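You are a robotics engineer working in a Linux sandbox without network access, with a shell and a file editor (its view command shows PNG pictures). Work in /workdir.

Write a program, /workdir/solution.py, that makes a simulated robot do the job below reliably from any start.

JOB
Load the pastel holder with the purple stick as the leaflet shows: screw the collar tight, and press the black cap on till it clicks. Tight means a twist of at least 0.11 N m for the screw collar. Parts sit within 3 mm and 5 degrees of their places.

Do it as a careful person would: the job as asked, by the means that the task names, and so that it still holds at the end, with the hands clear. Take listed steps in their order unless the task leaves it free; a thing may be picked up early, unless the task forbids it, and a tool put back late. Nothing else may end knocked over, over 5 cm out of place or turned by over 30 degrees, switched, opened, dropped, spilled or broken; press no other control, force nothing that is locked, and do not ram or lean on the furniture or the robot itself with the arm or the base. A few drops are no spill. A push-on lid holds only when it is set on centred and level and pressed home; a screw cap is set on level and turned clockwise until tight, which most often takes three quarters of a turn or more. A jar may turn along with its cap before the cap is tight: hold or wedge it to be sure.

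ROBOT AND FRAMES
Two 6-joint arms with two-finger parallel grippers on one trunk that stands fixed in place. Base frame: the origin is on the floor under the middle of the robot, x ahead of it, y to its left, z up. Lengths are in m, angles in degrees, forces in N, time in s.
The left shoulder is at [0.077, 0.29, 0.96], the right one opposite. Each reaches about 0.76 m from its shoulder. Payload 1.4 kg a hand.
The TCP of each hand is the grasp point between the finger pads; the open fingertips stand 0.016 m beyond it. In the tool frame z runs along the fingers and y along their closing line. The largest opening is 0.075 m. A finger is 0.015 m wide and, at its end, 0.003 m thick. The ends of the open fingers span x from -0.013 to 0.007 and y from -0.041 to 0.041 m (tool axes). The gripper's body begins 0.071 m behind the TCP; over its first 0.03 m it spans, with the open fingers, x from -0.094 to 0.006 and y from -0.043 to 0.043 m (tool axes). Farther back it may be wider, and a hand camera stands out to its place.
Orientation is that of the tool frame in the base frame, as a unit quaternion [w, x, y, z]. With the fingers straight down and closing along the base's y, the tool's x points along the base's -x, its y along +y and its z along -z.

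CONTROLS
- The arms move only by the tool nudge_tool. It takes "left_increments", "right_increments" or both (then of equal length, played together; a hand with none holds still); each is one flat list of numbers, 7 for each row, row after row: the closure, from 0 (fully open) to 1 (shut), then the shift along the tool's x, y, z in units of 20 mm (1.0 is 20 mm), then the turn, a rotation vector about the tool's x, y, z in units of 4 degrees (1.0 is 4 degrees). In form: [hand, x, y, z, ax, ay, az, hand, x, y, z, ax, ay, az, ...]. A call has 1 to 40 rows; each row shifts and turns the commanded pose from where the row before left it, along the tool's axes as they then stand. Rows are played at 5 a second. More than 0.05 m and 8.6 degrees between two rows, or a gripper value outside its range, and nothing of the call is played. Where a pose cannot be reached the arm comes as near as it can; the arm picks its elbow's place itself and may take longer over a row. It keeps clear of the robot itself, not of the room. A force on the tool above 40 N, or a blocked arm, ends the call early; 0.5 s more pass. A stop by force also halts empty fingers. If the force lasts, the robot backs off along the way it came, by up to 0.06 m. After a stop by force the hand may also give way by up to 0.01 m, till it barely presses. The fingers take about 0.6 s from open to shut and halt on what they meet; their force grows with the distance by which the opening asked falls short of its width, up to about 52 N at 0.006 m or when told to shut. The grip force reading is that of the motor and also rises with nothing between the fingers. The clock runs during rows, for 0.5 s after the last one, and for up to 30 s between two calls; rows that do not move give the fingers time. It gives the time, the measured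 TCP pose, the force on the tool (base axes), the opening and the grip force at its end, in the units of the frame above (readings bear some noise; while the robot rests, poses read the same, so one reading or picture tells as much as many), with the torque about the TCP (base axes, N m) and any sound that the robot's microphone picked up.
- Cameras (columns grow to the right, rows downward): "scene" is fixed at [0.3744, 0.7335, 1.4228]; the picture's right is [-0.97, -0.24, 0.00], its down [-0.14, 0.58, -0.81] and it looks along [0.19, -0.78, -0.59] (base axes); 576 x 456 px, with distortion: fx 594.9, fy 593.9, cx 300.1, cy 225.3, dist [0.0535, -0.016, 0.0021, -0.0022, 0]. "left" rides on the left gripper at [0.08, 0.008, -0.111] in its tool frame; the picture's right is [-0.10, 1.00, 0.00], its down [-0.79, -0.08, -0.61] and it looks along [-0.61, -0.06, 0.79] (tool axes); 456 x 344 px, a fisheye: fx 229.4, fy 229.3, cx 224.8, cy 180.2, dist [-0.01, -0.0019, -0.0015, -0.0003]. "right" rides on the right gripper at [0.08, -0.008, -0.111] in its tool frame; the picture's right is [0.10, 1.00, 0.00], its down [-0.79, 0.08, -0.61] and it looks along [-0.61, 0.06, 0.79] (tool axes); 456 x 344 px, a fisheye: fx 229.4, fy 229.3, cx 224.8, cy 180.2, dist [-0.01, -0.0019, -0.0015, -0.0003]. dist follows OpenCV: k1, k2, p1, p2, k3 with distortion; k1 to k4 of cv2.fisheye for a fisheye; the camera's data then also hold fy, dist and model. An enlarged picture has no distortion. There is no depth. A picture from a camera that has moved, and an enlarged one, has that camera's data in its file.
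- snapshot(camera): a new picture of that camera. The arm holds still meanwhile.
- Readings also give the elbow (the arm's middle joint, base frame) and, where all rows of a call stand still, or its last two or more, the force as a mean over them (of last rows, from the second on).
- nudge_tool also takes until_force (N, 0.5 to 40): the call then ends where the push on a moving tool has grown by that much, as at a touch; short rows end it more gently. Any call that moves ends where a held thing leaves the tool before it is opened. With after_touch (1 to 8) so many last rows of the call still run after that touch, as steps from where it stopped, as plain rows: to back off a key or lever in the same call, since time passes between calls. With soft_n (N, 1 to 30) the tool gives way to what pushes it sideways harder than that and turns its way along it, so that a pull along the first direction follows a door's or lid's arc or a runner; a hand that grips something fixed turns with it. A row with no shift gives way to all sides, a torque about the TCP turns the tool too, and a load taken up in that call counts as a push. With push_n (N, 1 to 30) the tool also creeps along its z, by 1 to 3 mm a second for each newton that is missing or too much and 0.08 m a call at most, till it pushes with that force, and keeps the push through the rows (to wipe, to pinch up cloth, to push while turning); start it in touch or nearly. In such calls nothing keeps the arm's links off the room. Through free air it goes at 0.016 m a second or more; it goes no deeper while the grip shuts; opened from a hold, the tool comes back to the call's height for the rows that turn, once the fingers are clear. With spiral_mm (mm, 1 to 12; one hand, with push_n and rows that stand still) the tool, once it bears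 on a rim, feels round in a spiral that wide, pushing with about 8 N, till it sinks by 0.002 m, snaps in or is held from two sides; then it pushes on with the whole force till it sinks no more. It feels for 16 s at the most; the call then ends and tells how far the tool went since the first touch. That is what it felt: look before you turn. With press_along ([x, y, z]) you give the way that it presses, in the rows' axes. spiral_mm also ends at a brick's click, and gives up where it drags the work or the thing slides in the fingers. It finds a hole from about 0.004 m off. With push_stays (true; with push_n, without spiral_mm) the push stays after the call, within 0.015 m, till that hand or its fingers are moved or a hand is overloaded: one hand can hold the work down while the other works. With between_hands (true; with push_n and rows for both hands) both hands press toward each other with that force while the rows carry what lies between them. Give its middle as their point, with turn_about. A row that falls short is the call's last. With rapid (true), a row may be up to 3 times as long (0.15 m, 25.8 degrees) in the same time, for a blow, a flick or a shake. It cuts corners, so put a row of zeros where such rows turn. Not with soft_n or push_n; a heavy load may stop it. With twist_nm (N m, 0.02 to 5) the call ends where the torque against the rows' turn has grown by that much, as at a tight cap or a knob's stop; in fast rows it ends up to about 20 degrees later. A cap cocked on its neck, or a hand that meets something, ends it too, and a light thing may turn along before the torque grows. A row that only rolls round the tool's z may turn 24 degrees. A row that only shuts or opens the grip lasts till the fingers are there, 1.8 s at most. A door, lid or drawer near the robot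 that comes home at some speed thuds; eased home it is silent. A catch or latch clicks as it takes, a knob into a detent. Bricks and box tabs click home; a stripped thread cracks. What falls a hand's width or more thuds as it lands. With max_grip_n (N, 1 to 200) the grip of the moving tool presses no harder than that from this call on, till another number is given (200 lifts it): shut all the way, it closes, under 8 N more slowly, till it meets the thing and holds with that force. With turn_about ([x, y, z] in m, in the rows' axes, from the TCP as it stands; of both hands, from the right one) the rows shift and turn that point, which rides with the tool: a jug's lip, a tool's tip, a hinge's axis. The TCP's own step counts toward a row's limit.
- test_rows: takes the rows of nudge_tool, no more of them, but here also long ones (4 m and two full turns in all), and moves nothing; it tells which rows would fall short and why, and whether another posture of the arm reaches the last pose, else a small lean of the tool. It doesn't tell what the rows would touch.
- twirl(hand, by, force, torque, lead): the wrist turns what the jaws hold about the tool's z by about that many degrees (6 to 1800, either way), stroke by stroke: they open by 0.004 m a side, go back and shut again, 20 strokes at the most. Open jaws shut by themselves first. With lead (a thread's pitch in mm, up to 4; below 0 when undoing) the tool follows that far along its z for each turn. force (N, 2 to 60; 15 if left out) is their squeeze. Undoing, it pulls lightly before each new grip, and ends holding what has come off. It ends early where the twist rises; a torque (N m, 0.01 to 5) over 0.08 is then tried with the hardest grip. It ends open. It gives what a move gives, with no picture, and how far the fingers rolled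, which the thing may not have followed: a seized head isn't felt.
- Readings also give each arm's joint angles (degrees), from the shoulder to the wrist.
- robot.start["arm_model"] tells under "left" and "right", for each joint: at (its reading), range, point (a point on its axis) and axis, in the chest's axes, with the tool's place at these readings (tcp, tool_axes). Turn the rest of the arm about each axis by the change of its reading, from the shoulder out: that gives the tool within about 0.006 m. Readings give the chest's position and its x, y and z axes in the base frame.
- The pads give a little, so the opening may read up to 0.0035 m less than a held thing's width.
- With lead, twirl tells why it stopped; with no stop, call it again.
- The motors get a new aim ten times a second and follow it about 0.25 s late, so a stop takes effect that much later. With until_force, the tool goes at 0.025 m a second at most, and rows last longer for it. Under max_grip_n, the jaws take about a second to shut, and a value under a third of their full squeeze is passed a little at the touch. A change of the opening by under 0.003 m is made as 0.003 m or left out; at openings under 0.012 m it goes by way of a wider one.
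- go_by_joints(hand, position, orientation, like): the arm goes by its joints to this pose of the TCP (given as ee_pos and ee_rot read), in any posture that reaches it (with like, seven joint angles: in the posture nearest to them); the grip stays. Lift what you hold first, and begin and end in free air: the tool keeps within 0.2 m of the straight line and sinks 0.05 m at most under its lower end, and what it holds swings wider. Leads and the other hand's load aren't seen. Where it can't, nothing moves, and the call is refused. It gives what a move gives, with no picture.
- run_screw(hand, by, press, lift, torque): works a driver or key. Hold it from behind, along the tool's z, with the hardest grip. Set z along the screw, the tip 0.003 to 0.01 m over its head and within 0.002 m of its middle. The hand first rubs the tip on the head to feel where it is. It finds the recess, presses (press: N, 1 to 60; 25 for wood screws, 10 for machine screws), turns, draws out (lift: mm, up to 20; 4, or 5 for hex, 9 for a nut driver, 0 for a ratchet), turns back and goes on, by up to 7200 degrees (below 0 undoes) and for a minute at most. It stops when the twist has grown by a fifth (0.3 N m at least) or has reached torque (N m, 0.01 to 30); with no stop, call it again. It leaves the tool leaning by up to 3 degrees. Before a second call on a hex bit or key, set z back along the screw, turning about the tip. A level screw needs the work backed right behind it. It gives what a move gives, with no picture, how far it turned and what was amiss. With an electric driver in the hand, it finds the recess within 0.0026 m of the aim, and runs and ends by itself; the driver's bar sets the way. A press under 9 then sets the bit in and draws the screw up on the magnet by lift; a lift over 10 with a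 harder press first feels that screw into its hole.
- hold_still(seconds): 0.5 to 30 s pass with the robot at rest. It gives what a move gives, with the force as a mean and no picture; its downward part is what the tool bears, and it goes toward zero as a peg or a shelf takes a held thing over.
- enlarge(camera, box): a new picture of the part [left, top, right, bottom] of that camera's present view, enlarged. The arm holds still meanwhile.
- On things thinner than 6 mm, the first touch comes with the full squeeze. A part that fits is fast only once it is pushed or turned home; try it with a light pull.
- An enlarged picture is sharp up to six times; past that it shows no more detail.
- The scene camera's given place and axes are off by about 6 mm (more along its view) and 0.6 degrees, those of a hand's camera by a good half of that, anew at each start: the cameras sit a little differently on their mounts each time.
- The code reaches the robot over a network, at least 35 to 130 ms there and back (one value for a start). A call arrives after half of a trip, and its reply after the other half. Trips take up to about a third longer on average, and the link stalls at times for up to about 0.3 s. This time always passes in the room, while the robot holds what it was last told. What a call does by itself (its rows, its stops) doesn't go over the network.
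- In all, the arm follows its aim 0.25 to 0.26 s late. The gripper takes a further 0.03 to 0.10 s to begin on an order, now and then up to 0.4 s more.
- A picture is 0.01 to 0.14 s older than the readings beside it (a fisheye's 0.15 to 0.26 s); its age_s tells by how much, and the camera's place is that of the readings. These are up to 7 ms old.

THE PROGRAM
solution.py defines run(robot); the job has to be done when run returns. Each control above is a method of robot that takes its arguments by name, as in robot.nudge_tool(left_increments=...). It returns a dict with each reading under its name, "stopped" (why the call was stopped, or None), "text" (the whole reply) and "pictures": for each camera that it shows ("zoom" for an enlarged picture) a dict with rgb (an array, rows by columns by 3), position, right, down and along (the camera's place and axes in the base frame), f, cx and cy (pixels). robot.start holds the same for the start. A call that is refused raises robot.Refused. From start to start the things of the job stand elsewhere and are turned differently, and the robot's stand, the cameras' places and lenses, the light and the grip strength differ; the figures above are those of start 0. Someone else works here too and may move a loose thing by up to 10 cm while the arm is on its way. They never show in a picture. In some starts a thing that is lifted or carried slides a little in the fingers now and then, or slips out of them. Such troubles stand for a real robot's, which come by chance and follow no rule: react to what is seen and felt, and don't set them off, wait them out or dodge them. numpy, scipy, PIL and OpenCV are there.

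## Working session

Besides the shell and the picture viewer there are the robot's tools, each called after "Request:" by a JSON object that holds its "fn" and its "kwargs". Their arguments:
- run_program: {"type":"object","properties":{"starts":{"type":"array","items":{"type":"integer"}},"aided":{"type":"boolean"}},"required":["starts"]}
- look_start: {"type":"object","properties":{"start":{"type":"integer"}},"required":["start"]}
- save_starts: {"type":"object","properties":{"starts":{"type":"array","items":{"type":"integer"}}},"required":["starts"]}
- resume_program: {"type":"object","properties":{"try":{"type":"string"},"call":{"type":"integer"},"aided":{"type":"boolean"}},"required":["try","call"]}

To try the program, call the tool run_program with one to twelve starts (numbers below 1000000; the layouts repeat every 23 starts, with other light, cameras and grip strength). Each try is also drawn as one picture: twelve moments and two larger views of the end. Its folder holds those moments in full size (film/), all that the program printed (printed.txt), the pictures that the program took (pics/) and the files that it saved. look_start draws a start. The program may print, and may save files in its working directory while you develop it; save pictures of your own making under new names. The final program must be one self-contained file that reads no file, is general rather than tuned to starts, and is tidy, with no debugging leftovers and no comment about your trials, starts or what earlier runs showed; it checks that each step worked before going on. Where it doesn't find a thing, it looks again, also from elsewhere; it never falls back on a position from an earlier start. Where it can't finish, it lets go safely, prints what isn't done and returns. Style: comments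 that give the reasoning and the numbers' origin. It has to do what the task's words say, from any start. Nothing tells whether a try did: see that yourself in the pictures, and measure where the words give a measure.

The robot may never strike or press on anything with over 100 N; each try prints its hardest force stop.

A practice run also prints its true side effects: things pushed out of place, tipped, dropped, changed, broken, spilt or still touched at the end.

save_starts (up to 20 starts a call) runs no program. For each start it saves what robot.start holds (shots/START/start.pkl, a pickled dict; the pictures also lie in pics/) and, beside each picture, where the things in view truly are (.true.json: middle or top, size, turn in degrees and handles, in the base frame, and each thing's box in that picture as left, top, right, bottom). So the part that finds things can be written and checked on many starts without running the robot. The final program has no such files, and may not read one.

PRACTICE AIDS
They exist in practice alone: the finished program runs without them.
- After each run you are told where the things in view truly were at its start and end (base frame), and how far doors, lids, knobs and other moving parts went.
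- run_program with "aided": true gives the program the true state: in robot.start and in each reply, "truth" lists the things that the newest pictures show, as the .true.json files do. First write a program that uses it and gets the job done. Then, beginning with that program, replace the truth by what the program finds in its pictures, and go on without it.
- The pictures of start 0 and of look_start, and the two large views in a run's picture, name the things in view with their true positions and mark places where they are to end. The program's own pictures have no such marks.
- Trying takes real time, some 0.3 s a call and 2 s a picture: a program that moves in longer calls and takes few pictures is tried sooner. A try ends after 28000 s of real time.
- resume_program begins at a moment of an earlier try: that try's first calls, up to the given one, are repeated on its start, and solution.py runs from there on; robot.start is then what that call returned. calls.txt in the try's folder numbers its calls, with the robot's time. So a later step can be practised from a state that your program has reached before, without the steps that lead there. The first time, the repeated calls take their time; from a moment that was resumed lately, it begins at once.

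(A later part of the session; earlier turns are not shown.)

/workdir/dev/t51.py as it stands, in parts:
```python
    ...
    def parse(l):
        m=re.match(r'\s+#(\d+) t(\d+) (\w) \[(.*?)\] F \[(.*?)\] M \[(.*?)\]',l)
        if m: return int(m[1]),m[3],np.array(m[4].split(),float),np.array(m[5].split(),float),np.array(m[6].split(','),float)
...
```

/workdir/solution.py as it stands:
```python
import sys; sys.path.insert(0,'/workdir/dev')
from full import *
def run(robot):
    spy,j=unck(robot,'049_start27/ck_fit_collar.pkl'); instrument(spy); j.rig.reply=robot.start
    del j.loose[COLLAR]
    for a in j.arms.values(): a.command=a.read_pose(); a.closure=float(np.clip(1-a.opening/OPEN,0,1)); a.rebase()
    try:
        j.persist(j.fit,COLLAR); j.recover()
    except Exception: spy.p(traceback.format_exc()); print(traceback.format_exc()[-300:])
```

```bash
cd /workdir && cp dev/final_v2.py solution.py; grep -E "^(> take|< plan|> plan|PRINT|< sits|> lay |  REC|  REFIT|  < sink)|STOP|op [0-9]+/[1-9]|TRUE" runs/051_start27/log.txt | cut -c1-220 | head -60
```

```text
  REC 1 (132.7946, 0.6319, collar[603.4  -6.9 760.2][ 10.1 -72.8 -67.8])
   TRUE collet [518.  49. 851.] y125 t0 | stick [518.  50. 867.] y-171 t0 | collar [612.  -8. 758.] y-126 t133 | cap [393.  -6. 762.] y96 t89 | barrel [518.  49. 800.] y-95 t0 | board [487.  50. 760.] y-90 t0 |
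> plan collar[603.6  -6.8 760.1][ 10.2 -72.7 -67.9] True False #239
< plan (3.2489, right, T[ -6.   10.4 -10. ] z[ 50.  -86.6  -0. ] x[  0.  -0. 100.], T[  0.  12. -10.] z[  -0. -100.   -0.] x[ -0.  -0. 100.], collar[ 400.  -128.   765.1][  -0. -100.    0.]) cpu 7.1
> take right collar[603.6  -6.8 760.1][ 10.2 -72.7 -67.9] T[ -6.   10.4 -10. ] z[ 50.  -86.6  -0. ] x[  0.  -0. 100.] False #239
  REFIT 2 collar[604.2  -5.2 759.3][ 10.3 -72.9 -67.6] (84.9760, 0.7055)
  REFIT 3 collar[603.9  -3.7 759.2][ 10.4 -72.5 -68. ] (102.7468, 0.7854)
  < sink -0.0008 cpu 0.0
   #251 t467 r [610.3  -5.8 772.3] F [-1.  -0.4 -0.1] M [0.04, -0.05, -0.05] op 33/24  
   #252 t470 r [608.   -6.7 803.6] F [-0.6 -0.9 -1.2] M [0.02, -0.04, 0.03] op 33/23  
> lay right collar[ 400.  -128.   765.1][  -0. -100.    0.] T[  0.  12. -10.] z[  -0. -100.   -0.] x[ -0.  -0. 100.] #252
   #253 t474 r [ 404.7 -124.2  810.5] F [-1.8 -0.8 -0.6] M [0.0, -0.01, 0.01] op 32/22  
   #254 t474 r go_by_joints [ 406.3 -123.2  811.9] F [-1.5 -1.2 -0.6] M [0.02, 0.0, -0.01] op 32/22  
   #255 t476 r [ 406.5 -123.5  811.9] F [-0.6  0.  -0.2] M [0.01, -0.04, -0.03] op 32/22  
   #257 t478 r [ 406.3 -121.   781.1] F [-1.  -1.1 -0.6] M [0.02, 0.0, 0.03] op 32/22  
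   #258 t480 r [ 403.6 -122.5  775. ] F [-2.1 -1.4  2.5] M [-0.01, -0.02, 0.04] op 32/21  
   #259 t481 r [ 404.1 -122.9  775.4] F [-0.5 -0.1  0.9] M [0.04, -0.04, 0.0] op 32/22  
  < sink 0.0001 cpu 0.0
  REC 4 (175.1109, 0.7202, collar[ 397.6 -130.   764.2][  -0.5 -100.     1. ])
> plan collar[ 397.2 -130.2  765.1][  -0.5 -100.     0.1] True False #272
< plan (0.2825, right, T[0.  6.3 2.9] z[ -0.  -79.3 -60.9] x[  0.   60.9 -79.3], T[-4.9 -4.1  2.9] z[ 60.8  51.  -60.9] x[-46.6 -39.1 -79.3], None) cpu 2.6
> take right collar[ 397.2 -130.2  765.1][  -0.5 -100.     0.1] T[0.  6.3 2.9] z[ -0.  -79.3 -60.9] x[  0.   60.9 -79.3] False #272
  REFIT 5 collar[ 397.9 -130.4  764.9][  -0.2 -100.     0.1] (81.4082, 0.6979)
  REFIT 6 collar[ 397.8 -129.7  764.8][   0.3 -100.     0.1] (58.9370, 0.6375)
  < sink -0.0029 cpu 0.0
   #287 t530 r [ 399.7 -133.2  765.2] F [0.2 0.  0. ] M [0.04, -0.01, 0.01] op 32/24  
   #288 t532 r [ 402.4 -133.3  805.7] F [ 1.4 -0.6 -0.6] M [0.02, 0.03, 0.05] op 32/24  
   #289 t534 r [434.6 -97.2 827.6] F [ 1.5 -0.1 -1.7] M [0.04, 0.06, -0.01] op 4/0 STOP stopped in row 7 (right hand): the held thing left the tool; the commanded pose is now the measured one 
PRINT the right arm was stopped (stopped in row 7 (right hand): the held thing left the tool; the commanded pose is now the measured one), at [0.5 0.  0.9]
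   #291 t537 r [435.  -97.6 827.3] F [0.  0.1 0.2] M [-0.04, 0.03, 0.0] op 0/28  
   #292 t540 r [ 433.3 -109.3  874.5] F [ 0.4 -0.5 -0.2] M [0.0, -0.05, 0.07] op 0/28  
   #293 t544 r [ 218.8 -382.9 1011.5] F [-0.9  1.  -1.1] M [-0.03, -0.02, -0.02] op 0/28  
   #294 t545 r go_by_joints [ 219.1 -382.4 1011.5] F [-1.4  0.9 -0.7] M [0.02, 0.03, -0.04] op 0/29  
   TRUE collet [518.  49. 851.] y125 t0 | stick [518.  50. 867.] y-171 t0 | collar [431. -84. 763.] y123 t0 | cap [393.  -6. 762.] y96 t89 | barrel [518.  49. 800.] y-95 t0 | board [487.  50. 760.] y-90 t0 |
   TRUE collet [518.  49. 851.] y125 t0 | stick [518.  50. 867.] y-171 t0 | collar [431. -84. 763.] y123 t0 | cap [393.  -6. 762.] y96 t89 | barrel [518.  49. 800.] y-95 t0 | board [487.  50. 760.] y-90 t0 |
< sits False cpu 2.8
   TRUE collet [518.  49. 851.] y125 t0 | stick [518.  50. 867.] y-171 t0 | collar [431. -84. 763.] y123 t0 | cap [393.  -6. 762.] y96 t89 | barrel [518.  49. 800.] y-95 t0 | board [487.  50. 760.] y-90 t0 |
  REC 15 (169.8847, 0.6939, collar[423.6 -82.3 763.1][ -0.4  -0.4 100. ])
   TRUE collet [518.  49. 851.] y125 t0 | stick [518.  50. 867.] y-171 t0 | collar [431. -84. 763.] y123 t0 | cap [393.  -6. 762.] y96 t89 | barrel [518.  49. 800.] y-95 t0 | board [487.  50. 760.] y-90 t0 |
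> plan collar[423.4 -82.4 763.5][ -0.1  -0.1 100. ] True False #348
< plan (0.2382, left, T[-3.1  3.7  4.3] z[ 39.1 -46.6 -79.3] x[-51.   60.8 -60.9], T[-4.2  2.4  4.3] z[ 52.7 -30.4 -79.3] x[-68.7  39.7 -60.9], None) cpu 3.2
> take left collar[423.4 -82.4 763.5][ -0.1  -0.1 100. ] T[-3.1  3.7  4.3] z[ 39.1 -46.6 -79.3] x[-51.   60.8 -60.9] False #348
  REFIT 16 collar[423.7 -82.8 763.4][ -0.1  -0.1 100. ] (112.3416, 0.8220)
  REFIT 17 collar[422.3 -83.9 763.5][ -0.1  -0.  100. ] (111.2698, 0.8156)
  < sink 0.0002 cpu 0.0
   #362 t664 l [427.6 -78.3 766.2] F [ 0.4 -0.5 -0. ] M [0.03, -0.02, -0.03] op 33/24  
   #363 t666 l [426.9 -77.1 801.1] F [ 1.2 -1.  -1.2] M [-0.04, 0.0, -0.02] op 33/24  
   #364 t669 l [517.7  55.1 934.6] F [ 4.5 -1.2  0.4] M [0.02, 0.02, 0.0] op 33/24  
   #365 t670 l go_by_joints [515.1  56.9 929.6] F [ 2.2 -1.5  0.4] M [0.04, 0.01, -0.02] op 33/23  
   #366 t671 l [515.3  57.7 929.1] F [ 0.9 -0.5  0.1] M [-0.01, 0.01, -0.02] op 33/24  
   #373 t680 l [517.1  54.6 930.5] F [ 0.2 -0.  -0.5] M [-0.08, -0.03, -0.02] op 33/24  
   #374 t681 l [516.8  54.4 930.4] F [-0.3 -0.3 -0.3] M [-0.01, 0.01, 0.0] op 33/24  
   #375 t683 l [518.5  54.2 931.1] F [ 0.1  0.  -0.1] M [-0.01, 0.0, -0.05] op 33/24  
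   #376 t684 l [518.2  53.8 931.1] F [ 0.6 -0.3 -0.2] M [0.0, -0.05, -0.02] op 33/24  
   #377 t687 l [515.9  54.1 906.5] F [-1.4  1.3  1.7] M [-0.03, 0.0, -0.02] op 33/24  
   #378 t689 l [515.8  53.9 906.8] F [-0.3  0.3 -0.1] M [-0.04, -0.03, 0.0] op 33/24  
  < sink -0.0016 cpu 0.0
   #379 t691 l [513.8  55.6 891.4] F [ 1.8 -1.2 -0.5] M [0.03, 0.04, 0.04] op 33/23  
   #382 t694 l [513.8  55.4 891.9] F [ 0.7 -0.1 -1.1] M [-0.02, -0.04, -0.02] op 33/23  
   #383 t695 l [514.   55.9 891.4] F [-0.8  0.2 -0.6] M [0.0, -0.03, -0.02] op 33/24  
```

```bash
cd /workdir; python3 dev/build.py; ls -la dev/built.py dev/final_v2.py solution.py; wc dev/built.py; diff dev/built.py dev/final_v2.py | head -200
```

```text
unused ['_']
undefined {'ConvexHull', 'block_diag', 'np', 'Rotation', 'reason', 'cv2', 'trouble'}
local unused follow {'command'}
lines 2309 long []
-rw-r--r-- 1 agent agent 114362 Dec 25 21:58 dev/built.py
-rw-r--r-- 1 agent agent 113550 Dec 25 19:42 dev/final_v2.py
-rw-r--r-- 1 agent agent 113550 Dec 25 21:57 solution.py
  2309  14775 114362 dev/built.py
802,812c802,806
< def attitudes(count, *slants):
<     """Axes with these slants from upright (degrees), each in so many headings."""
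<     return [np.cos(slant) * UP + np.sin(slant) * level(heading)
<             for slant in np.radians(slants) for heading in np.arange(count) * 2 * np.pi / count]
< 
< 
< # Ways in which a part may rest: standing or lying; tipped over the board's edge; and, once it has been dropped,
< # leaning on something. The collar also rests on its neck and shoulder, slanting by 133 degrees.
< PLAIN = [UP, -UP] + attitudes(24, 90)
< TIPPED = attitudes(24, 76, 104) + attitudes(8, 20, 160)
< LEANING = attitudes(16, 42, 60, 120, 135)
---
> # Ways in which a part may stand or lie: upright, upside down, level, and tipped over the board's edge.
> ATTITUDES = [(0.0, UP), (0.0, -UP)] + [(tip, np.cos(slant) * UP + np.sin(slant) * level(heading))
>                                         for tip, slant, count in ((0, 90, 24), (1, 76, 24), (1, 104, 24),
>                                                                   (1, 20, 8), (1, 160, 8))
>                                         for slant in [slant * DEG] for heading in np.arange(count) * 2 * np.pi / count]
847,854c841,843
<         def ranked(axes, weight=1.0):
<             guesses = [slide(maps, resting(shape, point, axis, np.mean(floors)), cov, ()) for axis in axes]
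<             return [(part, weight * score) for part, score in guesses]
< 
<         usual, odd = ranked(PLAIN), ranked(LEANING)
<         (usual if len(floors) > 1 else odd).extend(ranked(TIPPED, 0.95))
<         return [part for guesses, count in ((usual, 3), (odd, 2))
<                 for part, _ in sorted(guesses, key=lambda guess: -guess[1])[:count]]
---
>         guesses = [(*slide(maps, resting(shape, point, axis, np.mean(floors)), cov, ()), tipped)
>                    for tipped, axis in ATTITUDES if len(floors) > 1 or not tipped]
>         return [part for part, *_ in sorted(guesses, key=lambda guess: -guess[1] * (1 - 0.05 * guess[2]))[:3]]
1456,1463c1445,1449
<     radii = poses[:, :3, 3] - arm.points[SHOULDER]
<     arcs = UP - radii * [1, 1, 0] * radii[:, 2:] / (radii[:, :2] ** 2).sum(1, keepdims=True)
<     # The last 10 mm are gone on the shoulder's arc. Near the pose, less than ample room has its cost.
<     shifts = [0 * UP, 0.01 * arcs, 0.02 * ways, 0.045 * ways]
<     stations = [poses.copy() for _ in shifts]
<     for station, shift in zip(stations, shifts):
<         station[:, :3, 3] += shift + (2 * MM * UP if bold else 0)
<     costs = np.max([arm.strain(station) for station in stations], 0)
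---
>     costs, least = np.zeros(len(poses)), (1 if bold else 2) * MM
>     stations = [poses.copy() for _ in range(3)]
>     for station, distance in zip(stations, (0, 0.02, 0.045)):
>         station[:, :3, 3] += distance * ways + (2 * MM * UP if bold else 0)
>         costs = np.maximum(costs, arm.strain(station))
1465,1467c1451,1453
<     groups = (solids[2:], 6 * MM), (solids[:2], (1 if bold else 2) * MM)  # the hand's body, the fingertips
<     for station, amples in zip(stations, ((16, 6), (0, 10), (0, 0), (0, 0))):
<         for (group, needed), ample in zip(groups, np.array(amples) * MM):
---
>     tips, rest = solids[:2], solids[2:]
>     for station, share in zip(stations, (1, 0, 0)):
>         for group, needed, ample in ((rest, 6 * MM, 16 * MM), (tips, least, 6 * MM)):
1472,1473c1458,1460
<                 costs[live] += np.where(gaps < needed, np.inf, 0.3 * np.maximum(ample - gaps, 0) / abs(ample - needed))
<     return costs + arm.failures_near(stations[2])
---
>                 tightness = np.maximum(ample - gaps, 0) / (ample - needed)
>                 costs[live] += np.where(gaps < needed, np.inf, share * 0.3 * tightness)
>     return costs + arm.failures_near(stations[1])
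1765,1766c1752
<         if (strength < max(LIKELY, self.certainty(part.shape)) or share < 0.42
<                 or any(fixture.gap(part.at) < 0 for fixture in self.fixtures())):
---
>         if strength < max(LIKELY, self.certainty(part.shape)) or share < 0.42:
1963,1964c1949
<         if arm.sink(PAD * UP, apply(T, PAD * UP)[2]) > 4 * MM:
<             raise arm.failure(T, f'is held up over the {shape.name}')
---
>         arm.sink(PAD * UP, apply(T, PAD * UP)[2])
1971,1972c1956
<         if not self.holds(arm):
<             raise arm.failure(T, f'has missed the {shape.name}')
---
>         self.check_hold(arm)
```

```bash
cd /workdir; cp dev/built.py solution.py; cp dev/built.py dev/final_v3.py; python3 -c "import ast;ast.parse(open('solution.py').read())"; sed -n 1,420p solution.py
```

```text
"""Loads the pastel holder: collet, purple stick, screw collar and cap, in the leaflet's order.

The parts fit with under a millimetre of play, while the arms' readings are off by millimetres and
degrees. So the program goes by what it sees:

- The loading board's outline is the yardstick. Each picture of it teaches a Kalman filter the
  errors of that camera and of the arm that carries it.
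- Parts are found by colour, then recognised and placed by fitting their edges to enlarged pictures.
- Over the holder, both hands' cameras measure the held part against what it goes on, and single
  joints then aim it, since friction spoils small moves of several joints together.
- The barrel stands loose in its socket. The hand that turns the collar holds the barrel too, by
  pressing it down and, for the last twist, by jamming it aslant.

Each step is checked by sight, feel or sound, and is begun anew after a mishap.
Poses are 4 x 4 matrices in the base frame; lengths are in m and angles in radians unless marked.
"""
import cv2
import numpy as np
from scipy.linalg import block_diag
from scipy.spatial import ConvexHull
from scipy.spatial.transform import Rotation

MM = 1e-3
DEG = np.pi / 180
UP = np.array([0.0, 0.0, 1.0])


class Trouble(Exception):
    """A step went wrong, and may be begun anew."""


class GiveUp(Exception):
    """A step has been tried often enough."""


MISHAPS = (Trouble, ValueError, IndexError)  # a fit or a plan that has nothing to go on ends in the last two


# ---------------------------------------------------------------- geometry

def norm(v):
    return float(np.linalg.norm(v))


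def unit(v):
    v = np.asarray(v, float)
    return v / (np.linalg.norm(v, axis=-1, keepdims=True) + 1e-12)


def flat(v):
    """The horizontal part of a vector."""
    return np.array([v[0], v[1], 0.0])


def angle(a, b):
    return float(np.arccos(np.clip(unit(a) @ unit(b), -1, 1)))


def rot(vector):
    return cv2.Rodrigues(np.array(vector, float))[0]


def rotvec(R):
    v = np.array([R[2, 1] - R[1, 2], R[0, 2] - R[2, 0], R[1, 0] - R[0, 1]]) / 2
    sine, cosine = norm(v), (np.trace(R) - 1) / 2
    if cosine < -0.9:
        return Rotation.from_matrix(R).as_rotvec()
    return v * (np.arctan2(sine, cosine) / sine if sine > 1e-9 else 1.0)


def swing(a, b):
    """The shortest rotation from direction a to direction b."""
    axis = np.cross(a, b)
    if norm(axis) < 1e-9:
        axis = np.cross(a, [0.6, 0.8, 0.1])
    return rot(unit(axis) * angle(a, b))


def pose(R, p):
    T = np.eye(4)
    T[:3, :3], T[:3, 3] = R, p
    return T


def inverse(T):
    return pose(T[:3, :3].T, -T[:3, :3].T @ T[:3, 3])


def apply(T, points):
    return np.asarray(points, float) @ T[:3, :3].T + T[:3, 3]


def shifted(T, shift):
    return pose(T[:3, :3], T[:3, 3] + shift)


def turned(T, R, about):
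    return pose(R, about - R @ about) @ T


def twisted(T, twist):
    """T shifted by twist[:3] and turned about its own origin by twist[3:] (base axes)."""
    return pose(rot(twist[3:]) @ T[:3, :3], T[:3, 3] + twist[:3])


def twist_between(A, B):
    return np.r_[B[:3, 3] - A[:3, 3], rotvec(B[:3, :3] @ A[:3, :3].T)]


def wrench(T, point, force, moment=(0, 0, 0)):
    """A force at a point of T's frame and a moment, both given in base axes, as a wrench in T's frame."""
    force = T[:3, :3].T @ force
    return np.r_[force, T[:3, :3].T @ moment + np.cross(point, force)]


def spread(shift, turn):
    """Covariance of a twist from the standard deviations of its shift and its turn."""
    return np.diag(np.r_[np.ones(3) * shift, np.ones(3) * turn] ** 2)


def tool_axes(heading, lean, roll=0.0):
    """Fingers down, then leaned toward the heading; the camera is on the low side."""
    return (rot([0, 0, heading]) @ rot([0, -lean, 0]) @ np.diag([-1.0, 1.0, -1.0])
            @ rot([0, 0, roll]))


def azimuth(v):
    return float(np.arctan2(v[1], v[0]))


def level(heading):
    return np.array([np.cos(heading), np.sin(heading), 0.0])


# ---------------------------------------------------------------- shapes

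class Convex:
    """A convex solid, for what it hides and what it touches."""

    def __init__(self, corners):
        self.corners = np.array(corners, float)
        self.planes = np.unique(ConvexHull(self.corners).equations.round(6), axis=0)
        on = np.abs(self.corners @ self.planes[:, :3].T + self.planes[:, 3]) < 0.02 * MM
        self.skin = np.vstack([np.linspace(a, b, 2 + int(norm(a - b) / (12 * MM)))
                               for i, a in enumerate(self.corners) for j, b in enumerate(self.corners[:i])
                               if (on[i] & on[j]).sum() >= 2])

    def hides(self, points, eye):
        """Which of the sight lines from the points to the eye pass through it."""
        out = points @ self.planes[:, :3].T + self.planes[:, 3]
        rate = unit(eye - points) @ self.planes[:, :3].T
        at = -out / np.where(np.abs(rate) < 1e-9, 1e-9, rate)
        enter = np.where(rate < 0, at, 0.0).max(1)
        leave = np.where(rate >= 0, at, np.inf).min(1)
        return np.minimum(leave, np.linalg.norm(eye - points, axis=1)) - np.maximum(enter, 0) > 0.3 * MM

    def gap(self, points):
        """A lower bound of each point's distance from it."""
        return (points @ self.planes[:, :3].T + self.planes[:, 3]).max(-1)


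def box(x, y, z):
    """A box from its limits in mm."""
    return Convex([(a * MM, b * MM, c * MM) for a in x for b in y for c in z])


class Turned:
    """A solid of revolution about z; in mm, with its origin in the middle.

    tubes: (inner radius, outer radius, from, to); rings: (radius, height) of the edges that show.
    """

    def __init__(self, name, tubes, rings):
        self.name = name
        self.tubes = np.array(tubes, float) * MM
        self.rings = np.array(rings, float) * MM
        self.radius = self.tubes[:, 1].max()
        self.half = self.tubes[:, 3].max()
        rims = {(r, h) for _, r, low, high in self.tubes for h in (low, high)
                if high - low > 3 * MM or abs(h) == self.half}
        self.skin = np.array([r * level(a) + h * UP for r, h in sorted(rims) for a in np.radians(range(0, 360, 30))])

    def hides(self, points, eye):
        d = unit(eye - points)
        a = d[:, 0] ** 2 + d[:, 1] ** 2 + 1e-12
        middle = -(points[:, 0] * d[:, 0] + points[:, 1] * d[:, 1]) / a
        nearest = ((points[:, :2] + middle[:, None] * d[:, :2]) ** 2).sum(1)
        dz = np.where(np.abs(d[:, 2]) < 1e-9, 1e-9, d[:, 2])
        hidden = np.zeros(len(points), bool)
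        skin = 0.1 * MM  # so that the solid's own edges are not hidden by it
        for inner, outer, low, high in self.tubes:
            ends = np.stack([(low + skin - points[:, 2]) / dz, (high - skin - points[:, 2]) / dz])
            first, last = np.maximum(ends.min(0), 0), ends.max(0)
            through = []
            for r in (outer - skin, inner + skin if inner else 0.0):
                chord = np.sqrt(np.maximum(r * r - nearest, 0) / a)
                through.append(np.maximum(np.minimum(last, middle + chord) - np.maximum(first, middle - chord), 0))
            hidden |= through[0] - through[1] > 0.05 * MM
        return hidden

    def gap(self, points):
        r, z = np.hypot(points[..., :1], points[..., 1:2]), points[..., 2:]
        out = np.maximum(r - self.tubes[:, 1], 0)
        beyond = np.maximum(np.maximum(self.tubes[:, 2] - z, z - self.tubes[:, 3]), 0)
        return np.hypot(out, beyond).min(-1)

    def edges(self, eye):
        """Points on the rings and on the walls' outlines, with their tangents."""
        points, tangents = [], []
        for r, h in self.rings:
            a = np.linspace(0, 2 * np.pi, int(2 * np.pi * r / (1.5 * MM)), endpoint=False)
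            points.append(np.stack([r * np.cos(a), r * np.sin(a), h + 0 * a], 1))
            tangents.append(np.stack([-np.sin(a), np.cos(a), 0 * a], 1))
        for _, r, low, high in self.tubes:
            if r < np.hypot(eye[0], eye[1]) and high - low > 3 * MM:
                h = np.arange(low + 1.2 * MM, high - 1.0 * MM, 1.0 * MM)
                for side in (-1, 1):
                    rim = r * level(azimuth(eye) + side * np.arccos(r / np.hypot(eye[0], eye[1])))
                    points.append(rim + h[:, None] * UP)
                    tangents.append(np.tile(UP, (len(h), 1)))
        return np.vstack(points), np.vstack(tangents)


# The parts' sizes were measured in enlarged pictures. Each has z up as it sits in the holder.
BARREL = Turned('barrel', [(0, 12, -52.5, 32.5), (0, 13, 32.5, 36.5), (10.4, 13, 36.5, 44),
                           (10.4, 13.3, 44, 51.5), (11.4, 12.9, 51.5, 52.5)],
                [(12.9, 52.5), (10.3, 51.5), (13, 32.5)])
COLLET = Turned('collet', [(0, 9.2, -14, -13.2), (0, 10, -13.2, -11), (7.5, 10, -11, 13), (8.5, 10, 13, 14)],
                [(10, 14), (8.5, 14), (7.5, 13), (10, -13.2), (9.2, -14)])
STICK = Turned('purple stick', [(0, 7, -27.5, 27.5)], [(7, 27.2), (7, -27.2)])
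COLLAR = Turned('collar', [(13.9, 17.1, -15.5, 4.5), (7.7, 17.1, 4.5, 8.5), (7.7, 10.5, 8.5, 15.5)],
                [(17.1, -15.5), (13.9, -15.5), (17.1, 8.5), (10.5, 8.5), (10.5, 15.5), (7.7, 15.5)])
CAP = Turned('cap', [(12, 13.7, -18, -17), (10.7, 13.7, -17, 15), (0, 13.7, 15, 16.7), (0, 12.2, 16.7, 18)],
             [(13.7, -17.9), (10.7, -17.2), (13.7, 16.7), (12.2, 18)])

# The board and what is fixed on it, from the middle of its top.
TABLE_Z = 0.740
BOARD_Z = 0.748
BOARD_HALF = np.array([0.11, 0.22])
BOARD = box((-110, 110), (-220, 220), (-8, 0))
BLOCK = box((-5, 65), (-35, 35), (0, 32))
RACK = box((-20, 20), (50, 200), (0, 18))
SOCKET = np.array([0.030, 0.0, 0.0])
RACK_STICKS = np.array([[0.0, 0.075, 0.0275], [0.0, 0.175, 0.0275]])
# The leaflet leans back from its foot; it is made 40 mm wider here, as its ends are found less well.
LEAFLET = Convex(np.array([(x, y, z) for y in (-230, 230) for x, z in ((0, 0), (120, 265), (195, 0))]) * MM)

# The hand in the tool frame, as the other hand's camera shows it; a finger's inner face is at y = 0.
FINGER_TIP = Convex(np.array([(7, 0, 16), (-4, 0, 16), (7, 2.5, 16), (-4, 2.5, 16),
                              (7, 0, -18), (-33, 0, -18), (7, 8, -18), (-33, 7, -18)]) * MM)
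FINGER_ROOT = Convex(np.array([(7, 0, -18), (-33, 0, -18), (7, 8, -18), (-33, 7, -18), (7, 0, -61), (7, 27, -61),
                               (7, 27, -50), (-94, 0, -49), (-94, 0, -61), (-94, 14, -61)]) * MM)
HAND = [box((-94, 7), (-46, 46), (-84, -61)), box((-75, -13), (-31, 31), (-200, -84)),
        box((-14, 100), (-21, 21), (-132, -100))]  # the fingers' rails, the motors, the camera on its stalk
LINK = box((-40, 40), (-40, 40), (-40, 300))
# Where test_rows refuses a hand for the robot's own body, in the base frame.
TRUNK = Convex(np.array([(x, y, z) for y in (-500, 500)
                         for x, z in ((0, 700), (175, 700), (175, 850), (125, 1000), (0, 1000))]) * MM)


class Thing:
    """A shape at a pose; berth is room that has to stay free around it."""

    def __init__(self, shape, T, berth=0.0):
        self.shape, self.T, self.berth = shape, T, berth

    @property
    def at(self):
        return self.T[:3, 3]

    @property
    def axis(self):
        return self.T[:3, 2]

    @property
    def skin(self):
        return apply(self.T, self.shape.skin)

    def end(self, side):
        """The middle of a turned thing's upper (+1) or lower (-1) end."""
        return self.at + side * self.shape.half * self.axis

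    def moved(self, T):
        return Thing(self.shape, T @ self.T)

    def hides(self, points, eye):
        back = inverse(self.T)
        return self.shape.hides(apply(back, points), apply(back, eye))

    def gap(self, points):
        return self.shape.gap(apply(inverse(self.T), points)) - self.berth


def standing(shape, at, axis=UP):
    return Thing(shape, pose(swing(UP, axis), at))


def hand_solids(opening, T=np.eye(4)):
    sides = [T @ pose(np.diag([1.0, s, 1.0]), [0, s * opening / 2, 0]) for s in (1, -1)]
    return [Thing(shape, S) for shape in (FINGER_TIP, FINGER_ROOT) for S in sides] + [Thing(s, T) for s in HAND]


def clearance(poses, solids, obstacles):
    """For each pose (n x 4 x 4) of the solids, their least distance from the table and the obstacles."""
    R, p = poses[:, :3, :3], poses[:, None, :3, 3]
    points = np.vstack([s.skin for s in solids]) @ R.transpose(0, 2, 1) + p
    gaps = points[..., 2].min(1) - TABLE_Z
    for obstacle in obstacles:
        gaps = np.minimum(gaps, obstacle.gap(points).min(1))
        if isinstance(obstacle.shape, Turned):  # slim enough to pass between the solids' edges
            local = (obstacle.skin - p) @ R
            gaps = np.minimum(gaps, np.min([s.gap(local).min(1) for s in solids], 0))
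    return gaps


# ---------------------------------------------------------------- pictures

class View:
    """One picture, with the best knowledge of where its camera was."""

    def __init__(self, picture):
        self.rgb = np.array(picture['rgb'], np.float32)
        u, _, v = np.linalg.svd(np.array([picture['right'], picture['down'], picture['along']], float).T)
        self.given = pose(u @ v, picture['position'])
        self.T = self.given.copy()
        self.cov = spread(1 * MM, 0.2 * DEG)
        self.focal = np.array([picture['f'], picture.get('fy', picture['f'])], float)
        self.centre = np.array([picture['cx'], picture['cy']], float) - 0.5  # pixels' middles are at halves
        self.model, self.dist = picture.get('model'), picture.get('dist')
        self.size = np.array(self.rgb.shape[1::-1])
        self.smooth = cv2.GaussianBlur(self.rgb, (0, 0), 0.7 if self.model else 1.0)
        self.screens = []

    @property
    def eye(self):
        return self.T[:3, 3]

    def tint(self, gains):
        self.rgb, self.smooth = self.rgb * gains, self.smooth * gains

    def project(self, points):
        X = (np.asarray(points, float) - self.eye) @ self.T[:3, :3]
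        k = self.dist
        if self.model == 'fisheye':
            r = np.hypot(X[..., 0], X[..., 1]) + 1e-12
            t = np.arctan2(r, X[..., 2])
            n = X[..., :2] * (t * np.polyval([k[3], k[2], k[1], k[0], 1], t * t) / r)[..., None]
        else:
            n = X[..., :2] / np.maximum(X[..., 2:], 1e-3)
            if self.model:
                x, y = n[..., 0], n[..., 1]
                r2 = np.minimum(x * x + y * y, 1.0)
                gain = np.polyval([k[4], k[1], k[0], 1], r2)
                n = np.stack([x * gain + 2 * k[2] * x * y + k[3] * (r2 + 2 * x * x),
                              y * gain + k[2] * (r2 + 2 * y * y) + 2 * k[3] * x * y], -1)
        return n * self.focal + self.centre

    def slopes(self, points):
        """Pixels per metre along each base axis, for each point."""
        uv = self.project(points)
        return uv, np.stack([(self.project(points + 1e-5 * e) - uv) / 1e-5 for e in np.eye(3)], -1)

    def inside(self, uv, margin=2):
        return ((uv > margin) & (uv < self.size - 1 - margin)).all(-1)

    def sees(self, points, others=()):
        seen = self.inside(self.project(points))
        for thing in (*self.screens, *others):
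            seen &= ~thing.hides(points, self.eye)
        return seen

    def sample(self, uv, image=None):
        uv = np.asarray(uv, np.float32)
        return cv2.remap(self.smooth if image is None else image, uv[..., 0], uv[..., 1],
                         cv2.INTER_LINEAR, borderMode=cv2.BORDER_REPLICATE)


def chroma(rgb):
    """The logarithms of red and of blue over green; they stay the same in a shadow."""
    return np.log((rgb[..., ::2] + 8) / (rgb[..., 1:2] + 8))


# In a picture without a colour cast. Grey lies at 0.35 on the way from mat to wood, and 0.16 beside it.
MAT = np.array([-0.17, -0.10])
MAT_TO_WOOD = np.array([0.30, -0.13])


def woodiness(rgb):
    """0 for the mat's colour, 1 for the wood's."""
    return (chroma(rgb) - MAT) @ MAT_TO_WOOD / (MAT_TO_WOOD @ MAT_TO_WOOD)


def blueness(rgb):
    """0 for mat, wood and their blends; more for grey, and far more for purple."""
    return (chroma(rgb) - MAT) @ unit(MAT_TO_WOOD[::-1] * [-1, 1])


def grid(xs, ys, z):
    return np.stack(np.meshgrid(xs, ys, [z], indexing='ij'), -1)[:, :, 0]


def white_balance(view):
    """Gains that give the mat, the greenest wide thing on the table, its usual colour; None if too little shows."""
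    points = grid(np.arange(0.25, 0.75, 0.01), np.arange(-0.4, 0.4, 0.01), TABLE_Z).reshape(-1, 3)
    colours = view.sample(view.project(points)[None])[0][view.sees(points)]
    hues = chroma(colours[colours[:, 1] > 70])
    if len(hues) < 300:
        return None
    red, blue = np.exp(MAT - np.median(hues[hues[:, 0] < np.quantile(hues[:, 0], 0.1) + 0.09], 0))
    return np.array([red, 1, blue], np.float32)


def any_step(inner, outer):
    """Strength of any change of colour, as a share of the brightness there."""
    return np.linalg.norm(inner - outer, axis=-1) / (np.linalg.norm(inner + outer, axis=-1) / 2 + 60)


def wood_step(inner, outer):
    """Strength of a change from the board (more red than green) to the mat (more green than red)."""
    return ((inner[..., 0] - inner[..., 1]) - (outer[..., 0] - outer[..., 1])) / 60
```

Request:
{"fn": "run_program", "kwargs": {"starts": [124,125,126,127,128,129,130,131,132,133,134,135]}}

```text
start 124: the program ran to its end; ended at 756 s after 418 calls; force stops 0; side effects: none; picture: runs/052_start124/film.png
truly, at the start (base frame, m): collet middle [0.462, -0.195, 0.75], turned 1.0 degrees; purple pastel stick middle [0.421, 0.173, 0.775], turned 16.0 degrees; screw collar middle [0.394, -0.042, 0.763], turned 3.0 degrees; holder cap middle [0.573, -0.134, 0.762], turned -43.0 degrees; orange pastel stick middle [0.487, 0.125, 0.775], turned -90.0 degrees; holder barrel middle [0.517, 0.05, 0.8], turned -90.0 degrees; loading board middle [0.487, 0.05, 0.76], turned -90.0 degrees; teal pastel stick middle [0.487, 0.225, 0.775], turned -90.0 degrees
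truly, at the end (base frame, m): screw collar middle [0.517, 0.05, 0.861], turned 167.0 degrees; holder cap middle [0.517, 0.05, 0.887], turned -135.0 degrees; teal pastel stick middle [0.488, 0.225, 0.775], turned -90.0 degrees

start 125: the program ran to its end; ended at 801 s after 444 calls; force stops 0; side effects: none; picture: runs/052_start125/film.png
truly, at the start (base frame, m): collet middle [0.46, -0.165, 0.762], turned -171.0 degrees; purple pastel stick middle [0.413, 0.162, 0.775], turned -116.0 degrees; screw collar middle [0.441, 0.011, 0.763], turned -137.0 degrees; holder cap middle [0.585, -0.097, 0.762], turned 167.0 degrees; orange pastel stick middle [0.487, 0.125, 0.775], turned -90.0 degrees; holder barrel middle [0.517, 0.05, 0.8], turned -90.0 degrees; loading board middle [0.487, 0.05, 0.76], turned -90.0 degrees; teal pastel stick middle [0.487, 0.225, 0.775], turned -90.0 degrees
truly, at the end (base frame, m): screw collar middle [0.517, 0.05, 0.861], turned 14.0 degrees; holder cap middle [0.517, 0.05, 0.887], turned -37.0 degrees; teal pastel stick middle [0.487, 0.226, 0.775], turned -90.0 degrees; orange pastel stick middle [0.487, 0.126, 0.775], turned -90.0 degrees

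start 126: the program ran to its end; ended at 805 s after 454 calls; force stops 0; side effects: none; picture: runs/052_start126/film.png
truly, at the start (base frame, m): collet middle [0.381, -0.238, 0.762], turned -153.0 degrees; purple pastel stick middle [0.529, 0.009, 0.775], turned -112.0 degrees; screw collar middle [0.457, -0.308, 0.763], turned -38.0 degrees; holder cap middle [0.345, -0.192, 0.762], turned 120.0 degrees; holder barrel middle [0.467, -0.1, 0.8], turned -90.0 degrees; teal pastel stick middle [0.437, 0.075, 0.775], turned -90.0 degrees; yellow painting shirt middle [0.422, 0.535, 0.764], its own corners (two of the hem, then the upper outer ends) [[0.397, 0.562, 0.741], [0.384, 0.514, 0.742], [0.446, 0.444, 0.741], [0.327, 0.613, 0.743]], the middle of its top edge [0.424, 0.576, 0.741], 25% lying open; loading board middle [0.437, -0.1, 0.76], turned -90.0 degrees; orange pastel stick middle [0.437, -0.025, 0.775], turned -90.0 degrees
truly, at the end (base frame, m): screw collar middle [0.468, -0.1, 0.861], turned 144.0 degrees; holder cap middle [0.468, -0.1, 0.887], turned -49.0 degrees; yellow painting shirt middle [0.422, 0.535, 0.764], its own corners (two of the hem, then the upper outer ends) [[0.397, 0.562, 0.741], [0.384, 0.514, 0.742], [0.446, 0.444, 0.741], [0.327, 0.613, 0.743]], the middle of its top edge [0.424, 0.576, 0.741], 25% lying open; holder barrel middle [0.468, -0.1, 0.8], turned 70.0 degrees; teal pastel stick middle [0.438, 0.075, 0.775], turned -90.0 degrees
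the right arm was stopped (stopped in row 9 (right hand): the held thing left the tool; the commanded pose is now the measured one), at [ 0.339 -0.183  0.809]

start 127: the program ran to its end; ended at 706 s after 405 calls; force stops 0; side effects: none; picture: runs/052_start127/film.png
truly, at the start (base frame, m): collet middle [0.583, 0.004, 0.762], turned -36.0 degrees; purple pastel stick middle [0.444, 0.212, 0.775], turned 69.0 degrees; screw collar middle [0.388, -0.079, 0.763], turned 125.0 degrees; holder cap middle [0.434, 0.018, 0.762], turned -133.0 degrees; orange pastel stick middle [0.487, 0.125, 0.775], turned -90.0 degrees; teal pastel stick middle [0.487, 0.225, 0.775], turned -90.0 degrees; holder barrel middle [0.517, 0.05, 0.8], turned -90.0 degrees; loading board middle [0.487, 0.05, 0.76], turned -90.0 degrees
truly, at the end (base frame, m): screw collar middle [0.517, 0.05, 0.861], turned -74.0 degrees; holder cap middle [0.517, 0.05, 0.887], turned 135.0 degrees; teal pastel stick middle [0.488, 0.225, 0.775], turned -90.0 degrees; orange pastel stick middle [0.488, 0.125, 0.775], turned -90.0 degrees; red duster middle [0.469, -0.653, 0.754], its own corners [[0.552, -0.592, 0.741], [0.548, -0.706, 0.741], [0.478, -0.767, 0.741], [0.348, -0.623, 0.741]], 42% lying open

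start 128: the program ran to its end; ended at 809 s after 445 calls; force stops 0; side effects: none; picture: runs/052_start128/film.png
truly, at the start (base frame, m): collet middle [0.455, -0.039, 0.762], turned -80.0 degrees; purple pastel stick middle [0.564, 0.183, 0.775], turned 89.0 degrees; screw collar middle [0.572, -0.063, 0.763], turned 164.0 degrees; holder cap middle [0.46, -0.175, 0.754], turned 62.0 degrees; holder barrel middle [0.517, 0.1, 0.8], turned -90.0 degrees; orange pastel stick middle [0.487, 0.175, 0.775], turned -90.0 degrees; loading board middle [0.487, 0.1, 0.76], turned -90.0 degrees; teal pastel stick middle [0.487, 0.275, 0.775], turned -90.0 degrees
truly, at the end (base frame, m): screw collar middle [0.517, 0.1, 0.861], turned -14.0 degrees; holder cap middle [0.517, 0.1, 0.887], turned 23.0 degrees; teal pastel stick middle [0.487, 0.275, 0.775], turned -90.0 degrees; orange pastel stick middle [0.487, 0.175, 0.775], turned -90.0 degrees; red duster middle [0.469, -0.603, 0.754], its own corners [[0.552, -0.542, 0.741], [0.548, -0.656, 0.741], [0.478, -0.717, 0.741], [0.348, -0.573, 0.741]], 42% lying open

start 129: the program ran to its end; ended at 788 s after 438 calls; force stops 0; side effects: none; picture: runs/052_start129/film.png
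truly, at the start (base frame, m): collet middle [0.43, -0.055, 0.762], turned -12.0 degrees; purple pastel stick middle [0.396, 0.158, 0.775], turned 178.0 degrees; screw collar middle [0.332, -0.131, 0.763], turned 66.0 degrees; holder cap middle [0.546, 0.026, 0.762], turned 149.0 degrees; orange pastel stick middle [0.437, 0.125, 0.775], turned -90.0 degrees; holder barrel middle [0.467, 0.05, 0.8], turned -90.0 degrees; teal pastel stick middle [0.437, 0.225, 0.775], turned -90.0 degrees; loading board middle [0.437, 0.05, 0.76], turned -90.0 degrees; holder leaflet middle [0.689, 0.06, 0.873], turned -87.0 degrees
truly, at the end (base frame, m): screw collar middle [0.467, 0.05, 0.861], turned -102.0 degrees; holder cap middle [0.467, 0.05, 0.887], turned -144.0 degrees; teal pastel stick middle [0.438, 0.225, 0.775], turned -90.0 degrees; orange pastel stick middle [0.437, 0.125, 0.775], turned -90.0 degrees; red duster middle [0.419, -0.653, 0.754], its own corners [[0.502, -0.592, 0.741], [0.498, -0.706, 0.741], [0.428, -0.767, 0.741], [0.298, -0.623, 0.741]], 42% lying open

start 130: the program ran to its end; ended at 704 s after 408 calls; force stops 0; side effects: none; picture: runs/052_start130/film.png
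truly, at the start (base frame, m): collet middle [0.556, -0.129, 0.762], turned -23.0 degrees; purple pastel stick middle [0.416, 0.071, 0.775], turned 81.0 degrees; screw collar middle [0.47, -0.3, 0.755], turned 111.0 degrees; holder cap middle [0.397, -0.244, 0.762], turned -45.0 degrees; orange pastel stick middle [0.487, 0.025, 0.775], turned -90.0 degrees; holder barrel middle [0.517, -0.05, 0.8], turned -90.0 degrees; teal pastel stick middle [0.487, 0.125, 0.775], turned -90.0 degrees; loading board middle [0.487, -0.05, 0.76], turned -90.0 degrees
truly, at the end (base frame, m): screw collar middle [0.518, -0.05, 0.861], turned -1.0 degrees; holder cap middle [0.518, -0.05, 0.887], turned -157.0 degrees; teal pastel stick middle [0.487, 0.125, 0.775], turned -90.0 degrees

start 131: the program ran to its end; ended at 842 s after 456 calls; force stops 0; side effects: none; picture: runs/052_start131/film.png
truly, at the start (base frame, m): collet middle [0.512, -0.093, 0.762], turned -23.0 degrees; purple pastel stick middle [0.467, 0.202, 0.775], turned -96.0 degrees; screw collar middle [0.369, -0.134, 0.76], turned -141.0 degrees; holder cap middle [0.522, 0.099, 0.762], turned 100.0 degrees; holder barrel middle [0.467, 0.1, 0.8], turned -90.0 degrees; teal pastel stick middle [0.437, 0.275, 0.775], turned -90.0 degrees; loading board middle [0.437, 0.1, 0.76], turned -90.0 degrees; yellow painting shirt middle [0.421, 0.735, 0.764], its own corners (two of the hem, then the upper outer ends) [[0.396, 0.762, 0.741], [0.383, 0.714, 0.742], [0.445, 0.644, 0.741], [0.326, 0.813, 0.743]], the middle of its top edge [0.424, 0.776, 0.741], 25% lying open; orange pastel stick middle [0.437, 0.175, 0.775], turned -90.0 degrees
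truly, at the end (base frame, m): screw collar middle [0.467, 0.1, 0.861], turned 83.0 degrees; holder cap middle [0.467, 0.1, 0.887], turned -97.0 degrees; teal pastel stick middle [0.437, 0.275, 0.775], turned -90.0 degrees; orange pastel stick middle [0.437, 0.175, 0.775], turned -90.0 degrees; red duster middle [0.419, -0.603, 0.754], its own corners [[0.502, -0.542, 0.741], [0.498, -0.656, 0.741], [0.428, -0.717, 0.741], [0.298, -0.573, 0.741]], 42% lying open; holder barrel middle [0.467, 0.1, 0.8], turned 71.0 degrees

start 132: the program ran to its end; ended at 729 s after 426 calls; force stops 0; side effects: none; picture: runs/052_start132/film.png
truly, at the start (base frame, m): collet middle [0.576, -0.084, 0.762], turned -4.0 degrees; purple pastel stick middle [0.535, 0.207, 0.775], turned 35.0 degrees; screw collar middle [0.405, -0.228, 0.761], turned -43.0 degrees; holder cap middle [0.433, -0.149, 0.762], turned -136.0 degrees; orange pastel stick middle [0.487, 0.075, 0.775], turned -90.0 degrees; teal pastel stick middle [0.487, 0.175, 0.775], turned -90.0 degrees; holder barrel middle [0.517, 0.0, 0.8], turned -90.0 degrees; loading board middle [0.487, 0.0, 0.76], turned -90.0 degrees
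truly, at the end (base frame, m): screw collar middle [0.517, 0.0, 0.861], turned -151.0 degrees; holder cap middle [0.517, 0.0, 0.887], turned 138.0 degrees; teal pastel stick middle [0.487, 0.175, 0.775], turned -90.0 degrees; yellow painting shirt middle [0.471, 0.635, 0.764], its own corners (two of the hem, then the upper outer ends) [[0.447, 0.662, 0.741], [0.434, 0.614, 0.742], [0.496, 0.544, 0.741], [0.376, 0.713, 0.743]], the middle of its top edge [0.474, 0.676, 0.741], 25% lying open

start 133: the program ran to its end; ended at 772 s after 441 calls; force stops 0; side effects: none; picture: runs/052_start133/film.png
truly, at the start (base frame, m): collet middle [0.466, -0.212, 0.762], turned 32.0 degrees; purple pastel stick middle [0.463, 0.063, 0.775], turned -141.0 degrees; screw collar middle [0.525, -0.223, 0.763], turned 85.0 degrees; holder cap middle [0.517, -0.087, 0.762], turned 100.0 degrees; orange pastel stick middle [0.537, 0.025, 0.775], turned -90.0 degrees; teal pastel stick middle [0.537, 0.125, 0.775], turned -90.0 degrees; holder barrel middle [0.567, -0.05, 0.8], turned -90.0 degrees; loading board middle [0.537, -0.05, 0.76], turned -90.0 degrees
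truly, at the end (base frame, m): screw collar middle [0.568, -0.05, 0.861], turned -45.0 degrees; holder cap middle [0.568, -0.05, 0.887], turned 165.0 degrees

start 134: the program ran to its end; ended at 759 s after 459 calls; force stops 0; side effects: none; picture: runs/052_start134/film.png
truly, at the start (base frame, m): collet middle [0.486, -0.178, 0.762], turned 38.0 degrees; purple pastel stick middle [0.534, 0.15, 0.775], turned 59.0 degrees; screw collar middle [0.455, -0.096, 0.763], turned 101.0 degrees; holder cap middle [0.484, -0.288, 0.757], turned -128.0 degrees; orange pastel stick middle [0.487, 0.025, 0.775], turned -90.0 degrees; teal pastel stick middle [0.487, 0.125, 0.775], turned -90.0 degrees; holder barrel middle [0.517, -0.05, 0.8], turned -90.0 degrees; loading board middle [0.487, -0.05, 0.76], turned -90.0 degrees; red duster middle [0.469, -0.753, 0.754], its own corners [[0.552, -0.692, 0.741], [0.549, -0.806, 0.741], [0.478, -0.867, 0.741], [0.348, -0.723, 0.741]], 42% lying open
truly, at the end (base frame, m): screw collar middle [0.518, -0.05, 0.861], turned -90.0 degrees; holder cap middle [0.518, -0.05, 0.887], turned 106.0 degrees; yellow painting shirt middle [0.471, 0.585, 0.764], its own corners (two of the hem, then the upper outer ends) [[0.447, 0.612, 0.741], [0.434, 0.564, 0.742], [0.496, 0.494, 0.741], [0.376, 0.663, 0.743]], the middle of its top edge [0.474, 0.626, 0.741], 25% lying open; teal pastel stick middle [0.487, 0.126, 0.775], turned -90.0 degrees
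the cap is no longer where it was

start 135: the program ran to its end; ended at 829 s after 467 calls; force stops 0; side effects: none; picture: runs/052_start135/film.png
truly, at the start (base frame, m): collet middle [0.478, -0.012, 0.762], turned -74.0 degrees; purple pastel stick middle [0.571, 0.211, 0.775], turned -126.0 degrees; screw collar middle [0.556, -0.229, 0.761], turned 74.0 degrees; holder cap middle [0.489, -0.084, 0.762], turned -40.0 degrees; orange pastel stick middle [0.537, 0.075, 0.775], turned -90.0 degrees; holder barrel middle [0.567, 0.0, 0.8], turned -90.0 degrees; teal pastel stick middle [0.537, 0.175, 0.775], turned -90.0 degrees; loading board middle [0.537, 0.0, 0.76], turned -90.0 degrees
truly, at the end (base frame, m): screw collar middle [0.567, 0.0, 0.861], turned 51.0 degrees; holder cap middle [0.567, 0.0, 0.887], turned -7.0 degrees; teal pastel stick middle [0.537, 0.175, 0.775], turned -90.0 degrees
the cap is no longer where it was
```

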